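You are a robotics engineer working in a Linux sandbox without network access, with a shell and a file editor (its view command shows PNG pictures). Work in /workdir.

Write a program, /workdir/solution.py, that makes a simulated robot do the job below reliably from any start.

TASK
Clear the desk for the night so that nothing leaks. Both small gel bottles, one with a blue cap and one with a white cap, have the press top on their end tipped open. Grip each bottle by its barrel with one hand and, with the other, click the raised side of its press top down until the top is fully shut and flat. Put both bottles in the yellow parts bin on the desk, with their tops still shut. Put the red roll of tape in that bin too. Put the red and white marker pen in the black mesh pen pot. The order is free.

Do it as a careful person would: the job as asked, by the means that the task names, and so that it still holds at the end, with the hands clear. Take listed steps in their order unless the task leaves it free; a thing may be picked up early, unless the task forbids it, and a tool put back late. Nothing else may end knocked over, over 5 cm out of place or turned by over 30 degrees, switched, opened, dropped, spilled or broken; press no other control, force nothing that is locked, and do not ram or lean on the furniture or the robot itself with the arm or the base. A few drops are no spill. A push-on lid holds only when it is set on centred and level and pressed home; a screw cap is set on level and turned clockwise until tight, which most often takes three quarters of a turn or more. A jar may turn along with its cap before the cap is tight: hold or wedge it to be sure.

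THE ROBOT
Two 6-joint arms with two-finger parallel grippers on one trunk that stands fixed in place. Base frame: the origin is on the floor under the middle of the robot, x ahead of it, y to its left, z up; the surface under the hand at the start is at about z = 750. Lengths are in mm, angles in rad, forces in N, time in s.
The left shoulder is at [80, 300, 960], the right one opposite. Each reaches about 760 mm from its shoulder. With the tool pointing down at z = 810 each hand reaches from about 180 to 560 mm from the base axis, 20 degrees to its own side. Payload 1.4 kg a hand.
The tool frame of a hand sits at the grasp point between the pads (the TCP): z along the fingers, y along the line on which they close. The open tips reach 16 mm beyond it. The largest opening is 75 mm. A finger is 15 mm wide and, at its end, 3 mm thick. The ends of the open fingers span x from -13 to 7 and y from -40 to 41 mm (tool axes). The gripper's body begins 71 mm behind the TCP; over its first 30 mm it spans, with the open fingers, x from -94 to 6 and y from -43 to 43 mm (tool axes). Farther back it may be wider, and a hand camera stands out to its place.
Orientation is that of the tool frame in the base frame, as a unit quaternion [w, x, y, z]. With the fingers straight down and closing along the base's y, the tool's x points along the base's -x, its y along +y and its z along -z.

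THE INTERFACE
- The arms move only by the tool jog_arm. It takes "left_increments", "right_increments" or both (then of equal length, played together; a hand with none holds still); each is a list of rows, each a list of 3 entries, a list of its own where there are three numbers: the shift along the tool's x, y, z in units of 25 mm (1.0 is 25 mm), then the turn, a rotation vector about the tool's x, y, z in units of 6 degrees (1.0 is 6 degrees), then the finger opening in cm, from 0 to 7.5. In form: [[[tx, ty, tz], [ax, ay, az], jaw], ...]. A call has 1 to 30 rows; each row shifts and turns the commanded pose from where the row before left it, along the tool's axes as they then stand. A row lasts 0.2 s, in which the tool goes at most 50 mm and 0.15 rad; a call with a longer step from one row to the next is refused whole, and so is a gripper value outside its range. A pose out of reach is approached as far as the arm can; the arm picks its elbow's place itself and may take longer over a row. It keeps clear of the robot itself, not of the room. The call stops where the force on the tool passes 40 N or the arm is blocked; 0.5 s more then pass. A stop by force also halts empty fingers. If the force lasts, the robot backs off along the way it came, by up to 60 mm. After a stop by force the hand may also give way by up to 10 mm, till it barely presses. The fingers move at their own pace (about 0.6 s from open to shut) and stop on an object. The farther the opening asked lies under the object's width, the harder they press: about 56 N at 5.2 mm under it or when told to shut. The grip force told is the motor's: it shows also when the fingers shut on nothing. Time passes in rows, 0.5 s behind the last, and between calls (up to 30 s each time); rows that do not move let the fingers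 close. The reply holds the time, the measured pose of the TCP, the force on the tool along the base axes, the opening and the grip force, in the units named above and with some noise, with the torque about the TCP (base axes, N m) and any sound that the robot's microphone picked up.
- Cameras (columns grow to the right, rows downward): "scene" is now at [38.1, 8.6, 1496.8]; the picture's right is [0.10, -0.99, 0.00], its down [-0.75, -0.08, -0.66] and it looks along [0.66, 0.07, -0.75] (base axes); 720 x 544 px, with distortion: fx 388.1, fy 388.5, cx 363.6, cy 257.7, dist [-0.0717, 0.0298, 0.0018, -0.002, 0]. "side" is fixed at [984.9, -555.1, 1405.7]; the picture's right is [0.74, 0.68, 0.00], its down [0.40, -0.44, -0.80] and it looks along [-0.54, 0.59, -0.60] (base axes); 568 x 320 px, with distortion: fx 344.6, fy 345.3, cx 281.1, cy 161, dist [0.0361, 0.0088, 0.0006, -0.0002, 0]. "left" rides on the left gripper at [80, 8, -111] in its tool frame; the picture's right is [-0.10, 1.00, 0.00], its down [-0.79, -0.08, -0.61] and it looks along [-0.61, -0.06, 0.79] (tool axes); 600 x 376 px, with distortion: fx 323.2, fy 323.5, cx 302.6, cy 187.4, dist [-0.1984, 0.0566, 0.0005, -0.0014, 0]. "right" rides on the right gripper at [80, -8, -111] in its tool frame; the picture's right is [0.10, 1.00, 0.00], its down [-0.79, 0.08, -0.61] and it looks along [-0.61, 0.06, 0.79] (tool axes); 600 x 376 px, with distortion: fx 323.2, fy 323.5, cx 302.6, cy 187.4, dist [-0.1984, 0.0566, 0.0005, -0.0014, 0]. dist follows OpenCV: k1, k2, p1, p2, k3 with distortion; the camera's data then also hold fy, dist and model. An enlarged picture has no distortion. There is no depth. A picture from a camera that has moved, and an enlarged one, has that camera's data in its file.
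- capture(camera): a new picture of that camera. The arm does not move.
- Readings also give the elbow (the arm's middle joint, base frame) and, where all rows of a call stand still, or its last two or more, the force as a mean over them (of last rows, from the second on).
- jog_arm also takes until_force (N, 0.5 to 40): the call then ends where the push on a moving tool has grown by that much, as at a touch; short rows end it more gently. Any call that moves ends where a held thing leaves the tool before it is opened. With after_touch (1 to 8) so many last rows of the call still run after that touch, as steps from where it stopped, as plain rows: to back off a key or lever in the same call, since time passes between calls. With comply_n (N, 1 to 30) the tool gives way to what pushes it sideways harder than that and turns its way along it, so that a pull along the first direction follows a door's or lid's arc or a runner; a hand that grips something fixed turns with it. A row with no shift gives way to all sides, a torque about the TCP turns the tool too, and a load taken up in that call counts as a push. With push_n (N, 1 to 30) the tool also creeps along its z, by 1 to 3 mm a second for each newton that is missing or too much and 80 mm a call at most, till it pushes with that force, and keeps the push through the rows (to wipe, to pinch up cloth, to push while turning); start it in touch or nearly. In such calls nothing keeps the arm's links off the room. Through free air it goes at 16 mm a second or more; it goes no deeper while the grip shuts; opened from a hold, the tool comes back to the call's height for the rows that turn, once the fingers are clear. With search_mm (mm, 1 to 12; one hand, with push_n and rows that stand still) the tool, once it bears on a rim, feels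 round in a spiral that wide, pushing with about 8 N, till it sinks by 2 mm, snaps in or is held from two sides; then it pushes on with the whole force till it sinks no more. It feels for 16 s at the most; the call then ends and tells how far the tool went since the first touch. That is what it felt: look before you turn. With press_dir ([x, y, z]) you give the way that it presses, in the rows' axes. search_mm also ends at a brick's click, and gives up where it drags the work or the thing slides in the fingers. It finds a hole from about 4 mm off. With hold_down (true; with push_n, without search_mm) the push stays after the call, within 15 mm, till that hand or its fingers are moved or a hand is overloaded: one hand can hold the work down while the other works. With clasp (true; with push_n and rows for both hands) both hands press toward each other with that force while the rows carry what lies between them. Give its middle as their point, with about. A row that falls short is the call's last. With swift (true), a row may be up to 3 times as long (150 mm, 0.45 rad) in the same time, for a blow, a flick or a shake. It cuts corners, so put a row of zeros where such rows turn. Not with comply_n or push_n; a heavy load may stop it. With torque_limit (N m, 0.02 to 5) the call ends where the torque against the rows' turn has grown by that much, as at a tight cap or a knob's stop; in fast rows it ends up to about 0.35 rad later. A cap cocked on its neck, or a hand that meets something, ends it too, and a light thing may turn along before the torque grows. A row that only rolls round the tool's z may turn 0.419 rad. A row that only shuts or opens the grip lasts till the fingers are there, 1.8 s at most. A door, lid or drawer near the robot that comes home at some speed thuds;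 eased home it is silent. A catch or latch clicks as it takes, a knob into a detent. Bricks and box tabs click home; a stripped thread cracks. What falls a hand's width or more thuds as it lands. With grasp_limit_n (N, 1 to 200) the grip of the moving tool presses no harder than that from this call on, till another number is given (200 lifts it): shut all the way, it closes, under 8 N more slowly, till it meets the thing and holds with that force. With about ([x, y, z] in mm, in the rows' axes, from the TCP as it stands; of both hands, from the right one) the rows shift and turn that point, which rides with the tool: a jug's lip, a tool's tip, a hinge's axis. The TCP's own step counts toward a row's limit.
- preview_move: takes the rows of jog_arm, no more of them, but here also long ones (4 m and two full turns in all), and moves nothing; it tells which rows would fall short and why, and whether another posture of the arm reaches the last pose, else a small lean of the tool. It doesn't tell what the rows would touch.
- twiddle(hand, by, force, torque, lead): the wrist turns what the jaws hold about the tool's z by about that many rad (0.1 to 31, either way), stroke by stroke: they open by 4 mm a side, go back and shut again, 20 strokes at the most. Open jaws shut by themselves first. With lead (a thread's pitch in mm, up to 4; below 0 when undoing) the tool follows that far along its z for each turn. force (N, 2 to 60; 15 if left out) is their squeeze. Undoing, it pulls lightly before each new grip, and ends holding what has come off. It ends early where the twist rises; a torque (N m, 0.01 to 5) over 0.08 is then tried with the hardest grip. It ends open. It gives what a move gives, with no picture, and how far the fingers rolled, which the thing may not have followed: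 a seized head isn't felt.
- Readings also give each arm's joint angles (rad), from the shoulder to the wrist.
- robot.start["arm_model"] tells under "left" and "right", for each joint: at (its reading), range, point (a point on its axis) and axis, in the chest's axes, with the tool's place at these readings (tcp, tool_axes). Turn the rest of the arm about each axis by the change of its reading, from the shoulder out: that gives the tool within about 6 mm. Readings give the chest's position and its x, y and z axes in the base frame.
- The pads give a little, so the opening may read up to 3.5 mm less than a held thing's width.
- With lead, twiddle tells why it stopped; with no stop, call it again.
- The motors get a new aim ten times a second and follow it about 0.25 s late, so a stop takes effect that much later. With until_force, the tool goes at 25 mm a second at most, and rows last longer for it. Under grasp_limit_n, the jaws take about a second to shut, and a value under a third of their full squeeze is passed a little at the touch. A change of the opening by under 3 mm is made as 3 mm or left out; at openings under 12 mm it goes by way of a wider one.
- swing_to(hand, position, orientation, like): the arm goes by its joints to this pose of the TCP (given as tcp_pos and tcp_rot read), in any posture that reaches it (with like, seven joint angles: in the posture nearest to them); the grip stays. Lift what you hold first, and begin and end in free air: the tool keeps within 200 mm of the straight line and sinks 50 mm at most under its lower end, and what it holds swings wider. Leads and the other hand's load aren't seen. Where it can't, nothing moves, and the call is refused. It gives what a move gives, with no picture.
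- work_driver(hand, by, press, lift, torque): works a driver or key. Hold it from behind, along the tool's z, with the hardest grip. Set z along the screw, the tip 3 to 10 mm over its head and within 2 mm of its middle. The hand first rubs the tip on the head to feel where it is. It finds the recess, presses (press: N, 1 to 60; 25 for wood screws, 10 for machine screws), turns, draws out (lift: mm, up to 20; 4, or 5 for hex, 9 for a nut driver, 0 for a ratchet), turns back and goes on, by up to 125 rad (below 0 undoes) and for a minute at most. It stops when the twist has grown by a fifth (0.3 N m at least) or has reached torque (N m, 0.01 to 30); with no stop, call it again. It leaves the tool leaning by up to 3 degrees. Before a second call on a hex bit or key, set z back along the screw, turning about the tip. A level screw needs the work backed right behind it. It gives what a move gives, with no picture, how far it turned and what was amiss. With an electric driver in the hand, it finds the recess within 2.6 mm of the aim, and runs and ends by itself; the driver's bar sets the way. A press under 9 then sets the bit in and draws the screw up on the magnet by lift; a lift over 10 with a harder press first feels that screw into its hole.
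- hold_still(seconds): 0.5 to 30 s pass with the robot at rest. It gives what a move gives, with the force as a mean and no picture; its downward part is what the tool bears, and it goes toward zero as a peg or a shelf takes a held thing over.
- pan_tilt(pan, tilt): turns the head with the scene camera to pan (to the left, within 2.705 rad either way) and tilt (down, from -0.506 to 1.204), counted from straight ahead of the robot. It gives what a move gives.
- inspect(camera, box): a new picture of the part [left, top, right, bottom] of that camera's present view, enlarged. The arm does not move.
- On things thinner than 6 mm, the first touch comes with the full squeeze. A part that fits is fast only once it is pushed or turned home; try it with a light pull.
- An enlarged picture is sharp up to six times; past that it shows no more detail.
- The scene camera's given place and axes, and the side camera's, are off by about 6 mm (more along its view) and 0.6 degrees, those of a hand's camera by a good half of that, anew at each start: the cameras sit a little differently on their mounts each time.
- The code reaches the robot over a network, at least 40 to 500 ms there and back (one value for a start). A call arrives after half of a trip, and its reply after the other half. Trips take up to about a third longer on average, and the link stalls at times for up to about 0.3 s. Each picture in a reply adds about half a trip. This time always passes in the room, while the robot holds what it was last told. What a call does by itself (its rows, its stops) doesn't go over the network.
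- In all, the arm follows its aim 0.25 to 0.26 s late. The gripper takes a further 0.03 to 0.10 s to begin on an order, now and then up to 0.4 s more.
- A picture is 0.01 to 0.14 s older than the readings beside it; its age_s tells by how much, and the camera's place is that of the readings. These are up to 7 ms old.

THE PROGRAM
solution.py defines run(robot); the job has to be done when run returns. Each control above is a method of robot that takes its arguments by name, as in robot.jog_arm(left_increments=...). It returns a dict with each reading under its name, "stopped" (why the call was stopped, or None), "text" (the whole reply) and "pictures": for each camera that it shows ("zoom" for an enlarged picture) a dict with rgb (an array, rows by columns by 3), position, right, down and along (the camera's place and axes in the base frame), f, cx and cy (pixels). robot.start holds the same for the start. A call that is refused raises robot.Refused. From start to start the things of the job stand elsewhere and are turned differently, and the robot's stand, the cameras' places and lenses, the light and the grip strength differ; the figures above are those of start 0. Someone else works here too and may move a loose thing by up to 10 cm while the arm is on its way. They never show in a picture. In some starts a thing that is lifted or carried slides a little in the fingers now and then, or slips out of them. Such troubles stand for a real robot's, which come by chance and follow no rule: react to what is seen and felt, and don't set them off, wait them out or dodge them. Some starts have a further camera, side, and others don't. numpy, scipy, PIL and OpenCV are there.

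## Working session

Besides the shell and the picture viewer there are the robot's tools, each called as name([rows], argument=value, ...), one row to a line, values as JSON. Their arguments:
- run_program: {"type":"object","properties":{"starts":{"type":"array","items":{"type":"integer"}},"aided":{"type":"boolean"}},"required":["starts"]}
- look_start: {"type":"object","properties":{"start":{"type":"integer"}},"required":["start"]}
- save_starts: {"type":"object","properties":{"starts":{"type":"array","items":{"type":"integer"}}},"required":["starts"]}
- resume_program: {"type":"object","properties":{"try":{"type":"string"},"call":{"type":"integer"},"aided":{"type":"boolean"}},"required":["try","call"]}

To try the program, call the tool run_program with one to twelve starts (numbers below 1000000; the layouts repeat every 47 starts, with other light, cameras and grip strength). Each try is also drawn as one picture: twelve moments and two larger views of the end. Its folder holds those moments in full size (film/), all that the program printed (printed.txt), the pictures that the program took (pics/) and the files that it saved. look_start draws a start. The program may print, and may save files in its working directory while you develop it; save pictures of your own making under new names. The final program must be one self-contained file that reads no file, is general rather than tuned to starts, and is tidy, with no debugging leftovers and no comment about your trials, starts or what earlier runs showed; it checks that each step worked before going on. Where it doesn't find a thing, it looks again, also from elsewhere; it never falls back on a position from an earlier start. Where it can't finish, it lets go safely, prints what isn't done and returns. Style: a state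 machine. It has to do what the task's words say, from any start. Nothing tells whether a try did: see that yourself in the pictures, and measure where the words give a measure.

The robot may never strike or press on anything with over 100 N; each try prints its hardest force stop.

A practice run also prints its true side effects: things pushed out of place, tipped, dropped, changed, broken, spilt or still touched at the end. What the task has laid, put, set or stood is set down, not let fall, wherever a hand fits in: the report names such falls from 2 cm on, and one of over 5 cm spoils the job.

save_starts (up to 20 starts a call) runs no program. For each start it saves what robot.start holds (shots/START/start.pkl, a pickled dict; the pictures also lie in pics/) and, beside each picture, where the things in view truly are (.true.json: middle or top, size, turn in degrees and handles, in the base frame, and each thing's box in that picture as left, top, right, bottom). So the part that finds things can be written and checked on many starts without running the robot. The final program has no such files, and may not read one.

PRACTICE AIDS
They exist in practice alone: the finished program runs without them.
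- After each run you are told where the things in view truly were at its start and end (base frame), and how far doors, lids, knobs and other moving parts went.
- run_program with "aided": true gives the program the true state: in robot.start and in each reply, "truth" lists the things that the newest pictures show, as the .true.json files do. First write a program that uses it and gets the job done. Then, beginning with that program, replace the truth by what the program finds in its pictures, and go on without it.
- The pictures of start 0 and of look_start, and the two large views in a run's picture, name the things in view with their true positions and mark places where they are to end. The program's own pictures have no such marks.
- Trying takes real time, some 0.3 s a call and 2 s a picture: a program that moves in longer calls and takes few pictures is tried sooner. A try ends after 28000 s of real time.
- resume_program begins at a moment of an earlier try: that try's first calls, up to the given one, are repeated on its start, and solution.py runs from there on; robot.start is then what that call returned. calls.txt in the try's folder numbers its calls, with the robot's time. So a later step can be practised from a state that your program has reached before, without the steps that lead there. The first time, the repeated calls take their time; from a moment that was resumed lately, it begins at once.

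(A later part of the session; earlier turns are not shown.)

run_program(starts=[6,7,8], aided=true)

```text
start 6: the program ran to its end; ended at 1607 s after 1139 calls; force stops 0; side effects: parts bin was pushed out of place; picture: runs/022_start6/film.png
truly, at the start (base frame, mm): hand gel bottle middle [706.0, -83.0, 794.0], turned -97.0 degrees; blue press top middle [706.0, -83.0, 850.0], turned to 20.0 degrees (shut 0.0, open 20.0); parts bin middle [812.0, 266.0, 812.0], turned -163.0 degrees; nearly empty gel bottle middle [538.0, 155.0, 794.0], turned -129.0 degrees; white press top middle [538.0, 155.0, 850.0], turned to 20.0 degrees (shut 0.0, open 20.0); insulating tape middle [473.0, 209.0, 759.0], turned 97.0 degrees; marker pen middle [579.0, 47.0, 759.0], turned -71.0 degrees; pen pot middle [607.0, 349.0, 799.0], turned 35.0 degrees; rechargeable battery middle [395.0, 365.0, 778.0], turned 140.0 degrees; rechargeable battery middle [420.0, 390.0, 778.0], turned 29.0 degrees; rechargeable battery middle [369.0, 390.0, 778.0], turned 103.0 degrees; rechargeable battery middle [395.0, 416.0, 778.0], turned -8.0 degrees; battery rack middle [382.0, 403.0, 761.0], turned -45.0 degrees; rechargeable battery middle [344.0, 416.0, 778.0], turned 66.0 degrees; rechargeable battery middle [369.0, 441.0, 778.0], turned -45.0 degrees; test button middle [477.0, 456.0, 786.0], slid to -0.0 (shut 0.0, open 2.0)
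truly, at the end (base frame, mm): hand gel bottle middle [488.0, 156.0, 794.0], turned -89.0 degrees; blue press top middle [487.0, 156.0, 850.0], turned to 20.0 degrees (shut 0.0, open 20.0); parts bin middle [729.0, 200.0, 812.0], turned -135.0 degrees; nearly empty gel bottle middle [677.0, 272.0, 798.0], turned 42.0 degrees; white press top middle [677.0, 272.0, 854.0], turned to 0.0 degrees (shut 0.0, open 20.0); insulating tape middle [712.0, 233.0, 763.0], turned 120.0 degrees; marker pen middle [579.0, 47.0, 759.0], turned -71.0 degrees; pen pot middle [607.0, 349.0, 799.0], turned 35.0 degrees; rechargeable battery middle [369.0, 390.0, 778.0], turned 103.0 degrees; rechargeable battery middle [395.0, 416.0, 778.0], turned -8.0 degrees; rechargeable battery middle [395.0, 365.0, 778.0], turned 140.0 degrees; rechargeable battery middle [344.0, 416.0, 778.0], turned 66.0 degrees; rechargeable battery middle [420.0, 390.0, 778.0], turned 29.0 degrees; rechargeable battery middle [369.0, 441.0, 778.0], turned -45.0 degrees; test button middle [477.0, 456.0, 786.0], slid to -0.0 (shut 0.0, open 2.0); battery rack middle [382.0, 403.0, 761.0], turned -45.0 degrees
truly, parts that move: blue press top turns from 0 (shut) to 20 (open) degrees: 20 at the start, 19.4 to 20 on the way, 20 at the end; white press top turns from 0 (shut) to 20 (open) degrees: 20 at the start, -0 to 20 on the way, 0 at the end; test button slides from 0 (shut) to 2 (open) mm: -0 at the start, -0 to -0 on the way, -0 at the end; battery tester lid turns from 0 (shut) to 125 (open) degrees: -0 at the start, -0 to -0 on the way, -0 at the end
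trouble: the left arm was stopped: stopped (left hand): the held thing left the tool; the commanded pose is now the measured one
trouble: it found no way there; nothing moved
trouble: the right arm was stopped: stopped in row 5 (right hand): the held thing left the tool; the commanded pose is now the measured one
trouble: it found no way there; nothing moved
trouble: it found no way there; nothing moved
trouble: it found no way there; nothing moved
trouble: it found no way there; nothing moved
trouble: it found no way there; nothing moved
trouble: it found no way there; nothing moved
trouble: it found no way there; nothing moved
trouble: it found no way there; nothing moved
trouble: it found no way there; nothing moved
trouble: it found no way there; nothing moved
trouble: it found no way there; nothing moved
trouble: it found no way there; nothing moved
trouble: it found no way there; nothing moved
not done: shut the blue bottle
not done: put the blue bottle away
not done: put the marker away
not done: put the bin back
calls 1139 pictures 150 clock 1606.8

start 7: the program ran to its end; ended at 569 s after 309 calls; force stops 0; side effects: none; picture: runs/022_start7/film.png
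truly, at the start (base frame, mm): hand gel bottle middle [566.0, -253.0, 794.0], turned 79.0 degrees; blue press top middle [566.0, -253.0, 850.0], turned to 20.0 degrees (shut 0.0, open 20.0); parts bin middle [681.0, 87.0, 812.0], turned -157.0 degrees; nearly empty gel bottle middle [513.0, 36.0, 794.0], turned 167.0 degrees; white press top middle [513.0, 36.0, 850.0], turned to 20.0 degrees (shut 0.0, open 20.0); insulating tape middle [315.0, 50.0, 759.0], turned -35.0 degrees; marker pen middle [413.0, -91.0, 759.0], turned -44.0 degrees; pen pot middle [459.0, 296.0, 799.0], turned -79.0 degrees; rechargeable battery middle [359.0, 330.0, 778.0], turned 140.0 degrees; rechargeable battery middle [385.0, 355.0, 778.0], turned 29.0 degrees; rechargeable battery middle [334.0, 355.0, 778.0], turned 103.0 degrees; rechargeable battery middle [359.0, 380.0, 778.0], turned -8.0 degrees; battery rack middle [346.0, 368.0, 761.0], turned -45.0 degrees; test button middle [442.0, 421.0, 786.0], slid to -0.0 (shut 0.0, open 2.0); rechargeable battery middle [308.0, 380.0, 778.0], turned 66.0 degrees; rechargeable battery middle [334.0, 406.0, 778.0], turned -45.0 degrees
truly, at the end (base frame, mm): hand gel bottle middle [622.0, 153.0, 798.0], turned -87.0 degrees; blue press top middle [622.0, 153.0, 854.0], turned to 0.0 degrees (shut 0.0, open 20.0); parts bin middle [681.0, 87.0, 812.0], turned -157.0 degrees; nearly empty gel bottle middle [676.0, 163.0, 798.0], turned -22.0 degrees; white press top middle [676.0, 163.0, 854.0], turned to 0.0 degrees (shut 0.0, open 20.0); insulating tape middle [666.0, 96.0, 763.0], turned 11.0 degrees; marker pen middle [466.0, 302.0, 821.0], turned 36.0 degrees; pen pot middle [459.0, 296.0, 799.0], turned -79.0 degrees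; battery tester lid middle [478.0, 457.0, 806.0], turned to -0.0 degrees (shut 0.0, open 125.0); test button middle [442.0, 421.0, 786.0], slid to -0.0 (shut 0.0, open 2.0); rechargeable battery middle [359.0, 380.0, 778.0], turned -8.0 degrees; rechargeable battery middle [385.0, 355.0, 778.0], turned 29.0 degrees; rechargeable battery middle [334.0, 406.0, 778.0], turned -45.0 degrees; rechargeable battery middle [334.0, 355.0, 778.0], turned 103.0 degrees; battery charger lid middle [380.0, 542.0, 807.0], turned to -0.0 degrees (shut 0.0, open 125.0); rechargeable battery middle [359.0, 330.0, 778.0], turned 140.0 degrees
truly, parts that move: blue press top turns from 0 (shut) to 20 (open) degrees: 20 at the start, -0 to 20 on the way, 0 at the end; white press top turns from 0 (shut) to 20 (open) degrees: 20 at the start, -0 to 20 on the way, 0 at the end; test button slides from 0 (shut) to 2 (open) mm: -0 at the start, -0 to -0 on the way, -0 at the end; battery tester lid turns from 0 (shut) to 125 (open) degrees: -0 at the start, -0 to -0 on the way, -0 at the end; battery charger lid turns from 0 (shut) to 125 (open) degrees: -0 at the start, -0 to -0 on the way, -0 at the end
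calls 309 pictures 48 clock 567.5

start 8: the program ran to its end; ended at 925 s after 586 calls; force stops 0; side effects: none; picture: runs/022_start8/film.png
truly, at the start (base frame, mm): hand gel bottle middle [588.0, -148.0, 794.0], turned 143.0 degrees; blue press top middle [588.0, -148.0, 850.0], turned to 20.0 degrees (shut 0.0, open 20.0); parts bin middle [712.0, 56.0, 812.0], turned -14.0 degrees; nearly empty gel bottle middle [433.0, 10.0, 794.0], turned 86.0 degrees; white press top middle [433.0, 10.0, 850.0], turned to 20.0 degrees (shut 0.0, open 20.0); insulating tape middle [272.0, 130.0, 759.0], turned -12.0 degrees; marker pen middle [493.0, -83.0, 759.0], turned -136.0 degrees; pen pot middle [483.0, 120.0, 799.0], turned -109.0 degrees; rechargeable battery middle [359.0, 400.0, 778.0], turned 140.0 degrees; rechargeable battery middle [385.0, 426.0, 778.0], turned 29.0 degrees; rechargeable battery middle [334.0, 426.0, 778.0], turned 103.0 degrees; large steel washer middle [520.0, 308.0, 752.0], turned -45.0 degrees; rechargeable battery middle [359.0, 451.0, 778.0], turned -8.0 degrees; battery rack middle [346.0, 438.0, 761.0], turned -45.0 degrees; rechargeable battery middle [308.0, 451.0, 778.0], turned 66.0 degrees; rechargeable battery middle [334.0, 477.0, 778.0], turned -45.0 degrees
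truly, at the end (base frame, mm): hand gel bottle middle [713.0, 43.0, 798.0], turned -47.0 degrees; blue press top middle [713.0, 43.0, 854.0], turned to 0.0 degrees (shut 0.0, open 20.0); parts bin middle [706.0, 64.0, 812.0], turned -11.0 degrees; nearly empty gel bottle middle [707.0, -18.0, 798.0], turned -20.0 degrees; white press top middle [707.0, -18.0, 854.0], turned to 0.0 degrees (shut 0.0, open 20.0); insulating tape middle [716.0, 114.0, 763.0], turned -29.0 degrees; marker pen middle [464.0, 124.0, 821.0], turned -167.0 degrees; pen pot middle [483.0, 119.0, 799.0], turned -109.0 degrees; rechargeable battery middle [359.0, 400.0, 778.0], turned 140.0 degrees; rechargeable battery middle [385.0, 426.0, 778.0], turned 29.0 degrees; rechargeable battery middle [334.0, 426.0, 778.0], turned 103.0 degrees; rechargeable battery middle [359.0, 451.0, 778.0], turned -8.0 degrees; test button middle [442.0, 491.0, 786.0], slid to -0.0 (shut 0.0, open 2.0); rechargeable battery middle [308.0, 451.0, 778.0], turned 66.0 degrees; rechargeable battery middle [334.0, 477.0, 778.0], turned -45.0 degrees; battery tester lid middle [478.0, 527.0, 806.0], turned to -0.0 degrees (shut 0.0, open 125.0)
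truly, parts that move: blue press top turns from 0 (shut) to 20 (open) degrees: 20 at the start, 0 to 20 on the way, 0 at the end; white press top turns from 0 (shut) to 20 (open) degrees: 20 at the start, -0 to 20 on the way, 0 at the end; test button slides from 0 (shut) to 2 (open) mm: -0 at the start, -0 to -0 on the way, -0 at the end; battery tester lid turns from 0 (shut) to 125 (open) degrees: -0 at the start, -0 to -0 on the way, -0 at the end
trouble: the left hand does not hold the tape
trouble: the top of the white bottle did not click
trouble: the top of the white bottle did not click
calls 586 pictures 70 clock 924.3
```

```bash
cd /workdir; cat dev/dry2.txt; cat > dev/lg.sh <<'E'
#!/bin/bash
# lg.sh run [filter]: short log
grep -v '\] choose $' /workdir/runs/$1/log.txt | sed -e 's/; the commanded pose is now the measured one//' -e 's/ cpu[0-9]*//' | cut -c1-${2:-130}
E
chmod +x dev/lg.sh; dev/lg.sh 022_start6 | head -150
```

```text
9 poL~49(167) biL~41(161) taL.144 taL>83 whL!52 whL>26 blR.47 blR!21 blL>40 biL~54(2) poL~35(1) poL~29(75) poL~24(0) DEAD DEAD DEAD ['put the marker away'] 247s
45 biL~47(97) taL>120 whR.108 whR!55 whL>18 blR.75 blR.81 blR!53 blL>45 biL~59(0) DEAD DEAD DEAD ['put the marker away'] 102s
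6 poL~49(174) biL~83(101) taL>55 whL.59 whL!35 whL>34 blR.69 blL!24 blL>32 biL~101(0) poL~35(0) maL>40  132s
41 biL~245(224) taL>47 whL.53 whL!24 whR>25 blR.60 blR!22 blL>68 biL~209(3) maR>33  79s
33 biL~116(198) taL>74 whL.47 whR!21 whL>29 blR.56 blR!21 blL>59 biL~181(4) maL>35  67s
21 whL.41 whL!19 whL>54 blR.46 blL!20 biR~26(45) blL>49 biR~26(2) maL>35 DEAD DEAD DEAD ['put the tape away'] 321s
43 whR.58 whR!24 blR.82 blL!35 maR.137 maL>71 DEAD DEAD DEAD ['put the blue bottle away', 'put the white bottle away', 'put the tape away'] 641s
[0-9 t9] survey bl:3,2/97(0.00) wh:1,2/129(0.00) ta:2,2 ma:4,3/0 po:2,2 bi:4,3/-0
[9-26 t66] calibrate bl:-3,-0/97(0.00) wh:-1,1/-1(0.50) ta:-2,1 ma:-1,1/-1 po:-0,1 bi:-3,-0/1
[26-27 t66] review bl:-3,-0/-3(0.07) wh:-1,1/-1(0.57) ta:-2,1 ma:-1,1/-1 po:-1,1 bi:-3,-0/0
[27-28 t66] read_labels bl:-4,0/7(0.27) wh:-1,1/-1(0.57) ta:-2,1 ma:-1,1/-1 po:-1,1 bi:-3,-0/0
[28-28 t66] choose Slide left rim bin cost 112 at [809.2 266. ] -> [710.2 197. ]
[28-32 t93] approach bl:-3,-1/47(0.40) wh:-2,0/-11(0.77) ta:-2,1 ma:-1,0/-1 po:-1,1 bi:-3,-1/0 w43.9
[32-41 t101] grip bl:-3,-1/47(0.40) wh:-2,0/-11(0.77) ta:-2,1 ma:-1,0/-1 po:-1,1 bi:14,-14,z-6/-17 w5.2
[41-49 t112] slide bl:-3,-1/47(0.40) wh:-2,0/-11(0.77) ta:-2,1 ma:-1,0/-1 po:-1,1 bi:-18,-3/6 w30.1
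[49-52 t119] review bl:-3,-1/37(0.50) wh:-2,0/-11(0.87) ta:-2,1 ma:-1,0/-1 po:-1,1 bi:-4,-1/0 w30.1
[52-52 t119] choose Move left wall tape cost 78 at [470.9 209.9] -> InBin [698.8 239.6 770.8]
[52-55 t126] approach bl:-3,-2/37(0.50) wh:-1,-1/-11(0.87) ta:-2,-0 ma:-1,-1/-1 po:-1,-1 bi:-5,-2/1 w40.2
      [65] stopped: stopped (left hand): the held thing left the tool
[55-66 t137] grip bl:-3,-2/37(0.50) wh:-1,-1/-11(0.87) ma:-1,-1/-1 po:-1,-1 bi:-5,-2/1 w0.0
trouble: the left arm was stopped: stopped (left hand): the held thing left the tool
[66-78 t149] recover bl:-3,-2/37(0.50) wh:-1,-1/-11(0.87) ta:? ma:-1,-1/-1 po:-1,-1 bi:-5,-2/1
[78-79 t149] review bl:-3,-2/37(0.52) wh:-2,-1/-11(0.97) ta:? ma:-1,-1/-1 po:-1,-1 bi:-4,-2/0
[79-81 t149] search bl:-4,-2/37(0.52) wh:-2,-1/-11(1.16) ta:-3,0 ma:-1,-1/-1 po:-1,-1 bi:-4,-2/-0
[81-82 t149] review bl:-4,-2/17(0.42) wh:-2,-1/-11(1.26) ta:-3,0 ma:-2,-1/-1 po:-1,-1 bi:-4,-2/-0
[82-82 t149] choose Move left wall tape cost 76 at [473.4 209.2] -> InBin [704.  233.3 770. ]
[82-85 t158] approach bl:-4,-2/17(0.42) wh:-2,-1/-11(1.26) ta:-2,0 ma:-1,-1/-1 po:-1,-1 bi:-4,-2/-0 w40.0
[85-94 t167] grip bl:-4,-2/17(0.42) wh:-2,-1/-11(1.26) ma:-1,-1/-1 po:-1,-1 bi:-4,-2/-0 w14.8
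[94-97 t172] transport bl:-4,-2/17(0.42) wh:-2,-1/-11(1.26) ma:-1,-1/-1 po:-1,-1 bi:-3,-1/0 w14.8
[97-115 t188] set_down bl:-4,-2/17(0.42) wh:-2,-1/-11(1.26) ta:-6,1 ma:-1,-1/-1 po:-1,-1 bi:-3,-1/0 w34.8
[115-116 t188] confirm bl:-4,-2/17(0.42) wh:-2,-1/-11(1.26) ta:-6,1 ma:-1,-1/-1 po:-1,-1 bi:-3,-1/0 w34.8
[116-119 t193] review bl:-4,-2/7(0.36) wh:-2,-1/-11(1.37) ta:-3,-1 ma:-1,-1/-1 po:-1,-1 bi:-4,-1/0 w34.8
[119-119 t193] choose Move left cap white bottle cost 54 at [536.3 154.4] -> OnDesk [496.2 152.4 794.5]
[119-122 t205] approach bl:-4,-1/17(1.05) wh:-2,-0/-11(1.50) ta:-3,-1 ma:-2,-1/-1 po:-2,-1 bi:-4,-2/0 w47.9
[122-131 t214] grip bl:-4,-1/17(1.05) ta:-3,-1 ma:-2,-1/-1 po:-2,-1 bi:-4,-2/0 w22.3
[131-134 t218] transport bl:-4,-1/17(1.05) ta:-3,-1 ma:-1,-1/-1 po:-2,-1 bi:-4,-2/0 w22.3
[134-142 t226] set_down bl:-4,-1/17(1.05) wh:-2,-2/-11(1.50) ta:-3,-1 ma:-1,-1/-1 po:-2,-1 bi:-4,-2/0 w38.2
[142-143 t226] confirm bl:-4,-1/17(1.05) wh:-3,-1/-11(1.43) ta:-3,-1 ma:-1,-1/-1 po:-2,-1 bi:-4,-2/0 w38.2
[143-146 t230] review bl:-4,-1/17(1.14) wh:-3,-1/-11(1.50) ta:-3,-1 ma:-1,-1/-1 po:-2,-1 bi:-4,-2/0 w38.2
[146-146 t230] choose Station left barrel white bottle cost 26 at [493.8 152.9]
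[146-149 t241] approach bl:-4,-1/17(1.14) wh:-3,-1/-11(1.68) ta:-2,-1 ma:-1,-1/-1 po:-2,-1 bi:-3,-2/0 w50.2
[149-156 t249] grip bl:-4,-1/17(1.14) wh:-4,-1/-10(1.68) ta:-2,-1 ma:-1,-1/-1 po:-2,-1 bi:-3,-2/0 w25.2
      [172] refused swing_to: it found no way there; nothing moved
[156-172 t265] press bl:-4,-1/17(1.14) wh:-2,-0/-10(1.68) ta:-2,-1 ma:-1,-1/-1 po:-2,-1 bi:-3,-2/0 w25.2
trouble: it found no way there; nothing moved
[172-196 t294] recover bl:-4,-1/17(1.14) wh:-2,1/-10(1.68) ta:-2,-1 ma:-1,-1/-1 po:-2,-1 bi:-3,-2/0
[196-198 t294] review bl:-3,-1/7(0.94) wh:-3,-0/71(0.00) ta:-2,-1 ma:-1,-1/-1 po:-2,-1 bi:-4,-2/-0
[198-199 t294] read_labels bl:-4,-1/7(0.94) wh:-3,-0/11(0.17) ta:-3,-1 ma:-1,-1/-1 po:-2,-1 bi:-4,-2/-0
[199-202 t306] read_labels bl:-3,-1/7(0.94) wh:-3,-0/1(0.37) ta:-3,-1 ma:-1,-1/-1 po:-2,-1 bi:-4,-2/-0
[202-205 t311] review bl:-4,-1/7(1.03) wh:-3,-0/1(0.44) ta:-3,-1 ma:-1,-1/-1 po:-2,-1 bi:-4,-2/-0
[205-205 t311] choose Move left cap white bottle cost 45 at [494.7 152.7] -> OnDesk [486.3 164.4 794.5]
[205-208 t323] approach bl:-4,-1/7(1.03) wh:-3,-0/1(0.56) ta:-3,-1 ma:-1,-1/-1 po:-2,-1 bi:-4,-2/-0 w48.0
[208-218 t333] grip bl:-4,-1/7(1.03) ta:-3,-1 ma:-1,-1/-1 po:-2,-1 bi:-4,-2/-0 w22.3
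[218-221 t336] transport bl:-4,-1/7(1.03) ta:-3,-1 ma:-1,-1/-1 po:-2,-1 bi:-4,-2/-0 w22.3
[221-229 t343] set_down bl:-4,-1/7(1.03) wh:-3,-0/1(0.56) ta:-3,-1 ma:-1,-1/-1 po:-2,-1 bi:-4,-2/-0 w38.2
[229-230 t343] confirm bl:-3,-1/7(1.03) wh:-2,0/1(0.69) ta:-3,-1 ma:-1,-1/-1 po:-2,-1 bi:-4,-2/-0 w38.2
[230-233 t349] review bl:-3,-1/7(1.11) wh:-2,0/1(0.74) ta:-3,-1 ma:-1,-1/-1 po:-2,-1 bi:-4,-2/-0 w38.2
[233-233 t349] choose Station left barrel white bottle cost 25 at [487.3 163. ]
[233-236 t358] approach bl:-3,-1/7(1.11) wh:-2,0/1(0.76) ta:-3,-1 ma:-1,-1/-1 po:-2,-1 bi:-4,-2/-0 w50.2
[236-242 t365] grip bl:-3,-1/7(1.11) wh:-2,0/0(0.76) ta:-3,-1 ma:-1,-1/-1 po:-2,-1 bi:-4,-2/-0 w24.1
      [256] heard: click
[242-257 t382] press bl:-3,-1/7(1.11) wh:-2,1/0 ta:-3,-1 ma:-1,-1/-1 po:-2,-1 bi:-4,-2/-0 w24.1
[257-266 t394] let_go bl:-3,-1/7(1.11) wh:-2,1/-1 ta:-3,-1 ma:-1,-1/-1 po:-2,-1 bi:-4,-2/-0 w50.2
[266-269 t399] review bl:-3,-1/7(1.20) wh:-2,0/-1 ta:-3,-1 ma:-1,-1/-1 po:-2,-1 bi:-4,-2/-0 w50.2
[269-269 t399] choose Move left cap white bottle cost 45 at [486.6 162.3] -> InBin [676.1 270.4 798.5]
[269-273 t407] approach bl:-3,-1/7(1.54) wh:-2,0/-1 ta:-3,-1 ma:-1,-1/-1 po:-2,-1 bi:-4,-2/-0 w47.2
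[273-281 t416] grip bl:-3,-1/7(1.54) ta:-3,-1 ma:-1,-1/-1 po:-2,-1 bi:-4,-2/-0 w22.3
[281-285 t422] transport bl:-3,-1/7(1.64) ta:-3,-1 ma:-1,-1/-1 po:-2,-1 bi:-4,-2/-0 w22.3
[285-301 t437] set_down bl:-3,-1/7(1.64) wh:-1,-2 ta:-3,-1 ma:-1,-1/-1 po:-2,-1 bi:-4,-2/-0 w38.4
[301-305 t442] confirm bl:-3,-1/7(1.64) wh:-3,-4 ta:-3,-1 ma:-2,-1/-1 po:-2,-1 bi:-4,-2/-0 w38.4
[305-306 t442] review bl:-4,-1/7(1.72) wh:-1,-3 ta:-3,-2 ma:-2,-1/-1 po:-2,-1 bi:-4,-2/-0 w38.4
[306-306 t442] choose Move right cap blue bottle cost 70 at [702.5 -84.5] -> OnDesk [486.3 164.4 794.5]
[306-309 t454] approach bl:-3,-1/7(1.78) wh:-1,-3 ta:-3,-1 ma:-1,-0/-1 po:-2,-1 bi:-4,-2/-0 w47.5
[309-319 t464] grip wh:-1,-3 ta:-3,-1 ma:-1,-0/-1 po:-2,-1 bi:-4,-2/-0 w22.5
      [320] stopped: stopped in row 5 (right hand): the held thing left the tool
[319-321 t467] transport wh:-1,-3 ta:-3,-1 ma:-1,-0/-1 po:-2,-1 bi:-4,-2/-0 w0.8
trouble: the right arm was stopped: stopped in row 5 (right hand): the held thing left the tool
[321-329 t478] recover bl:? wh:-1,-3 ta:-3,-1 ma:-1,-0/-1 po:-2,-1 bi:-4,-2/-0
[329-330 t478] review bl:? wh:-1,-2 ta:-3,-1 ma:-1,-0/-1 po:-2,-1 bi:-4,-2/-0
[330-333 t478] search bl:-5,-1/104(0.00) wh:-1,-2 ta:-3,-1 ma:-2,-1/-1 po:-2,-1 bi:-4,-2/-0
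[333-334 t478] review bl:-5,-1/-6(0.06) wh:-1,-2 ta:-3,-1 ma:-2,-1/-1 po:-2,-1 bi:-4,-2/-0
[334-335 t478] read_labels bl:-5,-1/-6(0.15) wh:-1,-2 ta:-3,-1 ma:-2,-1/-1 po:-2,-1 bi:-4,-2/-0
[335-338 t504] read_labels bl:-4,0/-6(0.21) wh:-1,-2 ta:-3,-0 ma:-1,-0/-1 po:-2,-0 bi:-4,-1/-0
[338-341 t510] review bl:-4,0/-6(0.27) wh:-1,-1 ta:-3,-0 ma:-1,-0/-1 po:-2,-0 bi:-4,-1/-0
[341-341 t510] choose Move right cap blue bottle cost 63 at [657.8  -7.9] -> OnDesk [486.6 163.  794.5]
[341-344 t520] approach bl:-4,0/-6(0.43) wh:-1,-1 ta:-3,-1 ma:-1,-0/-1 po:-2,-0 bi:-4,-1/-0 w47.9
[344-355 t532] grip wh:-1,-1 ta:-3,-1 ma:-1,-0/-1 po:-2,-0 bi:-4,-1/-0 w22.3
[355-358 t535] transport wh:-1,-1 ta:-3,-0 ma:-1,-0/-1 po:-2,-0 bi:-4,-1/-0 w22.3
[358-369 t545] set_down bl:-3,-3/-6(0.43) wh:-1,-1 ta:-3,-0 ma:-1,-0/-1 po:-2,-0 bi:-4,-1/-0 w38.2
[369-370 t545] confirm bl:-2,1/-6(0.44) wh:-1,-1 ta:-3,-0 ma:-1,-0/-1 po:-2,-0 bi:-4,-1/-0 w38.2
[370-373 t552] review bl:-2,0/-6(0.50) wh:-1,-1 ta:-3,-0 ma:-1,-0/-1 po:-2,-0 bi:-4,-1/-0 w38.2
[373-373 t552] choose Station left barrel blue bottle cost 26 at [488.2 168.2]
[373-376 t561] approach bl:-1,-0/-6(0.56) wh:-1,-1 ta:-3,0 ma:-1,-0/-1 po:-2,-0 bi:-4,-1/-0 w50.4
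[376-382 t568] grip bl:-0,1/-6(0.56) wh:-1,-1 ta:-3,0 ma:-1,-0/-1 po:-2,-0 bi:-4,-1/-0 w25.1
      [396] refused swing_to: it found no way there; nothing moved
[382-396 t583] press bl:-1,1/-6(0.56) wh:-1,-1 ta:-3,0 ma:-1,-0/-1 po:-2,-0 bi:-4,-1/-0 w25.1
trouble: it found no way there; nothing moved
[396-420 t614] recover bl:-1,1/-6(0.56) wh:-1,-1 ta:-3,0 ma:-1,-0/-1 po:-2,-0 bi:-4,-1/-0
[420-422 t614] review bl:-2,1/74(0.00) wh:-1,-1 ta:-3,-0 ma:-1,-0/-1 po:-2,-0 bi:-4,-1/-0
[422-423 t614] read_labels bl:-2,1/-6(0.12) wh:-1,-1 ta:-3,-0 ma:-1,-0/-1 po:-2,-0 bi:-4,-1/-0
[423-426 t626] read_labels bl:-2,0/-6(0.40) wh:-1,-1 ta:-3,0 ma:-1,-0/-1 po:-2,-0 bi:-4,-1/-0
[426-429 t632] review bl:-2,0/-6(0.45) wh:-1,-1 ta:-3,0 ma:-1,-0/-1 po:-2,-0 bi:-4,-1/-0
[429-429 t632] choose Station left barrel blue bottle cost 25 at [486.9 167.5]
[429-432 t640] approach bl:-2,0/-6(0.51) wh:-1,-0 ta:-3,0 ma:-1,-0/-1 po:-2,0 bi:-4,-1/-0 w49.9
[432-441 t650] grip bl:-3,0/-5(0.51) wh:-1,-0 ta:-3,0 ma:-1,-0/-1 po:-2,0 bi:-4,-1/-0 w24.9
      [457] refused swing_to: it found no way there; nothing moved
[441-457 t667] press bl:-2,1/-5(0.51) wh:-1,-0 ta:-3,0 ma:-1,-0/-1 po:-2,0 bi:-4,-1/-0 w24.8
trouble: it found no way there; nothing moved
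[457-481 t696] recover bl:-2,2/-5(0.51) wh:-1,-0 ta:-3,0 ma:-1,-0/-1 po:-2,0 bi:-4,-1/-0
[481-483 t696] review bl:-2,1/75(0.00) wh:-1,-0 ta:-3,0 ma:-1,-0/-1 po:-2,-0 bi:-4,-1/-0
[483-484 t696] read_labels bl:-2,1/-5(0.14) wh:-1,-0 ta:-3,0 ma:-1,-0/-1 po:-2,-0 bi:-4,-1/-0
[484-487 t710] read_labels bl:-2,1/-5(0.32) wh:-1,-0 ta:-3,0 ma:-1,-0/-1 po:-2,-0 bi:-4,-1/-0
[487-490 t718] review bl:-2,1/-5(0.37) wh:-1,-0 ta:-3,0 ma:-1,-0/-1 po:-2,-0 bi:-4,-1/-0
[490-490 t718] choose Station left barrel blue bottle cost 25 at [487.7 166.8]
[490-493 t727] approach bl:-2,1/-5(0.43) wh:-1,-0 ta:-3,0 ma:-1,-0/-1 po:-2,-0 bi:-4,-1/-0 w49.8
[493-500 t735] grip bl:-2,1/-5(0.43) wh:-1,-0 ta:-3,0 ma:-1,-0/-1 po:-2,-0 bi:-4,-1/-0 w24.8
      [516] refused swing_to: it found no way there; nothing moved
[500-516 t751] press bl:-2,1/-4(0.43) wh:-1,-0 ta:-3,0 ma:-1,-0/-1 po:-2,-0 bi:-4,-1/-0 w24.8
trouble: it found no way there; nothing moved
[516-540 t782] recover bl:-2,1/-4(0.43) wh:-1,-0 ta:-3,0 ma:-1,-0/-1 po:-2,-0 bi:-4,-1/-0
[540-542 t782] review bl:-2,1/76(0.00) wh:-1,-0 ta:-3,0 ma:-1,-0/-1 po:-2,-0 bi:-4,-1/-0
[542-543 t782] read_labels bl:-2,1/-4(0.15) wh:-1,-0 ta:-3,0 ma:-1,-0/-1 po:-2,-0 bi:-4,-1/-0
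[543-546 t790] read_labels bl:-2,1/6(0.42) wh:-1,-0 ta:-3,0 ma:-1,-0/-1 po:-2,-0 bi:-4,-1/-0
[546-549 t794] review bl:-2,1/6(0.49) wh:-1,-0 ta:-3,0 ma:-1,-0/-1 po:-2,-0 bi:-4,-1/-0
[549-549 t794] choose Move left cap blue bottle cost 43 at [488.5 166.8] -> OnDesk [486.6 163.  794.5]
[549-552 t803] approach bl:-2,1/6(0.68) wh:-1,-0 ta:-3,0 ma:-1,-0/-1 po:-2,-0 bi:-4,-1/-0 w47.7
[552-561 t813] grip wh:-1,-0 ta:-3,0 ma:-1,-0/-1 po:-2,-0 bi:-4,-1/-0 w22.5
[561-564 t815] transport wh:-1,-0 ta:-3,0 ma:-1,-0/-1 po:-2,-0 bi:-4,-1/-0 w22.5
[564-572 t823] set_down bl:-2,1/5(0.68) wh:-1,-0 ta:-3,0 ma:-1,-0/-1 po:-2,-0 bi:-4,-1/-0 w38.5
[572-573 t823] confirm bl:-3,0/5(0.88) wh:-1,-0 ta:-3,0 ma:-1,-0/-1 po:-2,-0 bi:-4,-1/-0 w38.5
[573-576 t828] review bl:-2,0/5(0.94) wh:-1,-0 ta:-3,0 ma:-1,-0/-1 po:-2,-0 bi:-4,-1/-0 w38.5
[576-576 t828] choose Station left barrel blue bottle cost 24 at [487.  162.1]
[576-579 t837] approach bl:-2,-0/5(1.06) wh:-1,-0 ta:-3,0 ma:-1,-0/-1 po:-2,-0 bi:-4,-1/-0 w50.5
[579-585 t844] grip bl:-2,-0/5(1.06) wh:-1,-0 ta:-3,0 ma:-1,-0/-1 po:-2,-0 bi:-4,-1/-0 w24.8
      [604] refused swing_to: it found no way there; nothing moved
[585-604 t863] press bl:-3,1/5(1.06) wh:-1,-0 ta:-3,0 ma:-1,-0/-1 po:-2,-0 bi:-4,-1/-0 w24.8
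trouble: it found no way there; nothing moved
[604-628 t894] recover bl:-3,1/5(1.06) wh:-1,-0 ta:-3,0 ma:-1,-0/-1 po:-2,-0 bi:-4,-1/-0
[628-630 t894] review bl:-2,0/86(0.00) wh:-1,-0 ta:-3,0 ma:-1,-0/-1 po:-2,-0 bi:-4,-1/-0
[630-631 t894] read_labels bl:-2,-0/-4(0.17) wh:-1,-0 ta:-3,0 ma:-1,-0/-1 po:-2,-0 bi:-4,-1/-0
[631-634 t904] read_labels bl:-2,-0/-14(0.41) wh:-1,-0 ta:-3,0 ma:-1,-0/-1 po:-2,-0 bi:-4,-1/-0
[634-637 t910] review bl:-2,-0/-14(0.51) wh:-1,-0 ta:-3,0 ma:-1,-0/-1 po:-2,-0 bi:-4,-1/-0
[637-637 t910] choose Station left barrel blue bottle cost 49 at [486.9 160.8]
[637-640 t917] approach bl:-2,-1/-14(0.57) wh:-1,-0 ta:-3,0 ma:-1,-0/-1 po:-2,-0 bi:-4,-1/-0 w49.8
[640-647 t925] grip bl:-1,-1/-14(0.57) wh:-1,-0 ta:-3,0 ma:-1,-0/-1 po:-2,-0 bi:-4,-1/-0 w25.3
      [659] refused swing_to: it found no way there; nothing moved
[647-659 t938] press bl:-2,-1/-14(0.57) wh:-1,-0 ta:-3,0 ma:-1,-0/-1 po:-2,-0 bi:-4,-1/-0 w25.3
trouble: it found no way there; nothing moved
[659-683 t969] recover bl:-2,0/-14(0.57) wh:-1,-0 ta:-3,0 ma:-1,-0/-1 po:-2,-0 bi:-4,-1/-0
[683-685 t969] review bl:-2,1/86(0.00) wh:-1,-0 ta:-3,0 ma:-1,-0/-1 po:-2,-0 bi:-4,-1/-0
[685-686 t969] read_labels bl:-3,0/-4(0.18) wh:-1,-0 ta:-3,0 ma:-1,-0/-1 po:-2,-0 bi:-4,-1/-0
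[686-689 t980] read_labels bl:-2,0/-4(0.33) wh:-1,-0 ta:-3,0 ma:-1,-0/-1 po:-2,-0 bi:-4,-1/-0
[689-692 t986] review bl:-2,0/-4(0.38) wh:-1,-0 ta:-3,0 ma:-1,-0/-1 po:-2,-0 bi:-4,-1/-0
[692-692 t986] choose Station left barrel blue bottle cost 39 at [485.6 160.4]
[692-695 t995] approach bl:-2,-0/-4(0.43) wh:-1,-0 ta:-3,0 ma:-1,-0/-1 po:-2,-0 bi:-4,-1/-0 w49.9
[695-702 t1003] grip bl:-1,-0/-3(0.43) wh:-1,-0 ta:-3,0 ma:-1,-0/-1 po:-2,-0 bi:-4,-1/-0 w24.4
      [718] refused swing_to: it found no way there; nothing moved
```

```bash
cd /workdir && wc -l src/*.py && cat mk.sh && ls runs 2>/dev/null | tail -5; ls
```

```text
   152 src/a_kin.py
   192 src/b_arm.py
   124 src/c_shapes.py
   275 src/d_vision.py
   334 src/e_world.py
   481 src/f_plan.py
   231 src/g_job.py
   407 src/h_run.py
  2196 total
#!/bin/bash
# mk.sh [final]: build solution.py (with dev hook unless 'final'); keep a copy in builds/
cd /workdir; mkdir -p builds
if [ "$1" = final ]; then cat src/*.py > solution.py; else cat src/*.py dev/hook.py > solution.py; fi
n=$(ls builds | wc -l); cp solution.py builds/$n.py; python3 -m py_compile solution.py && echo built builds/$n.py
021_start6
021_start7
022_start6
022_start7
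022_start8
__pycache__
builds
dev
mk.sh
pics
runs
shots
solution.py
src
start0
view
```

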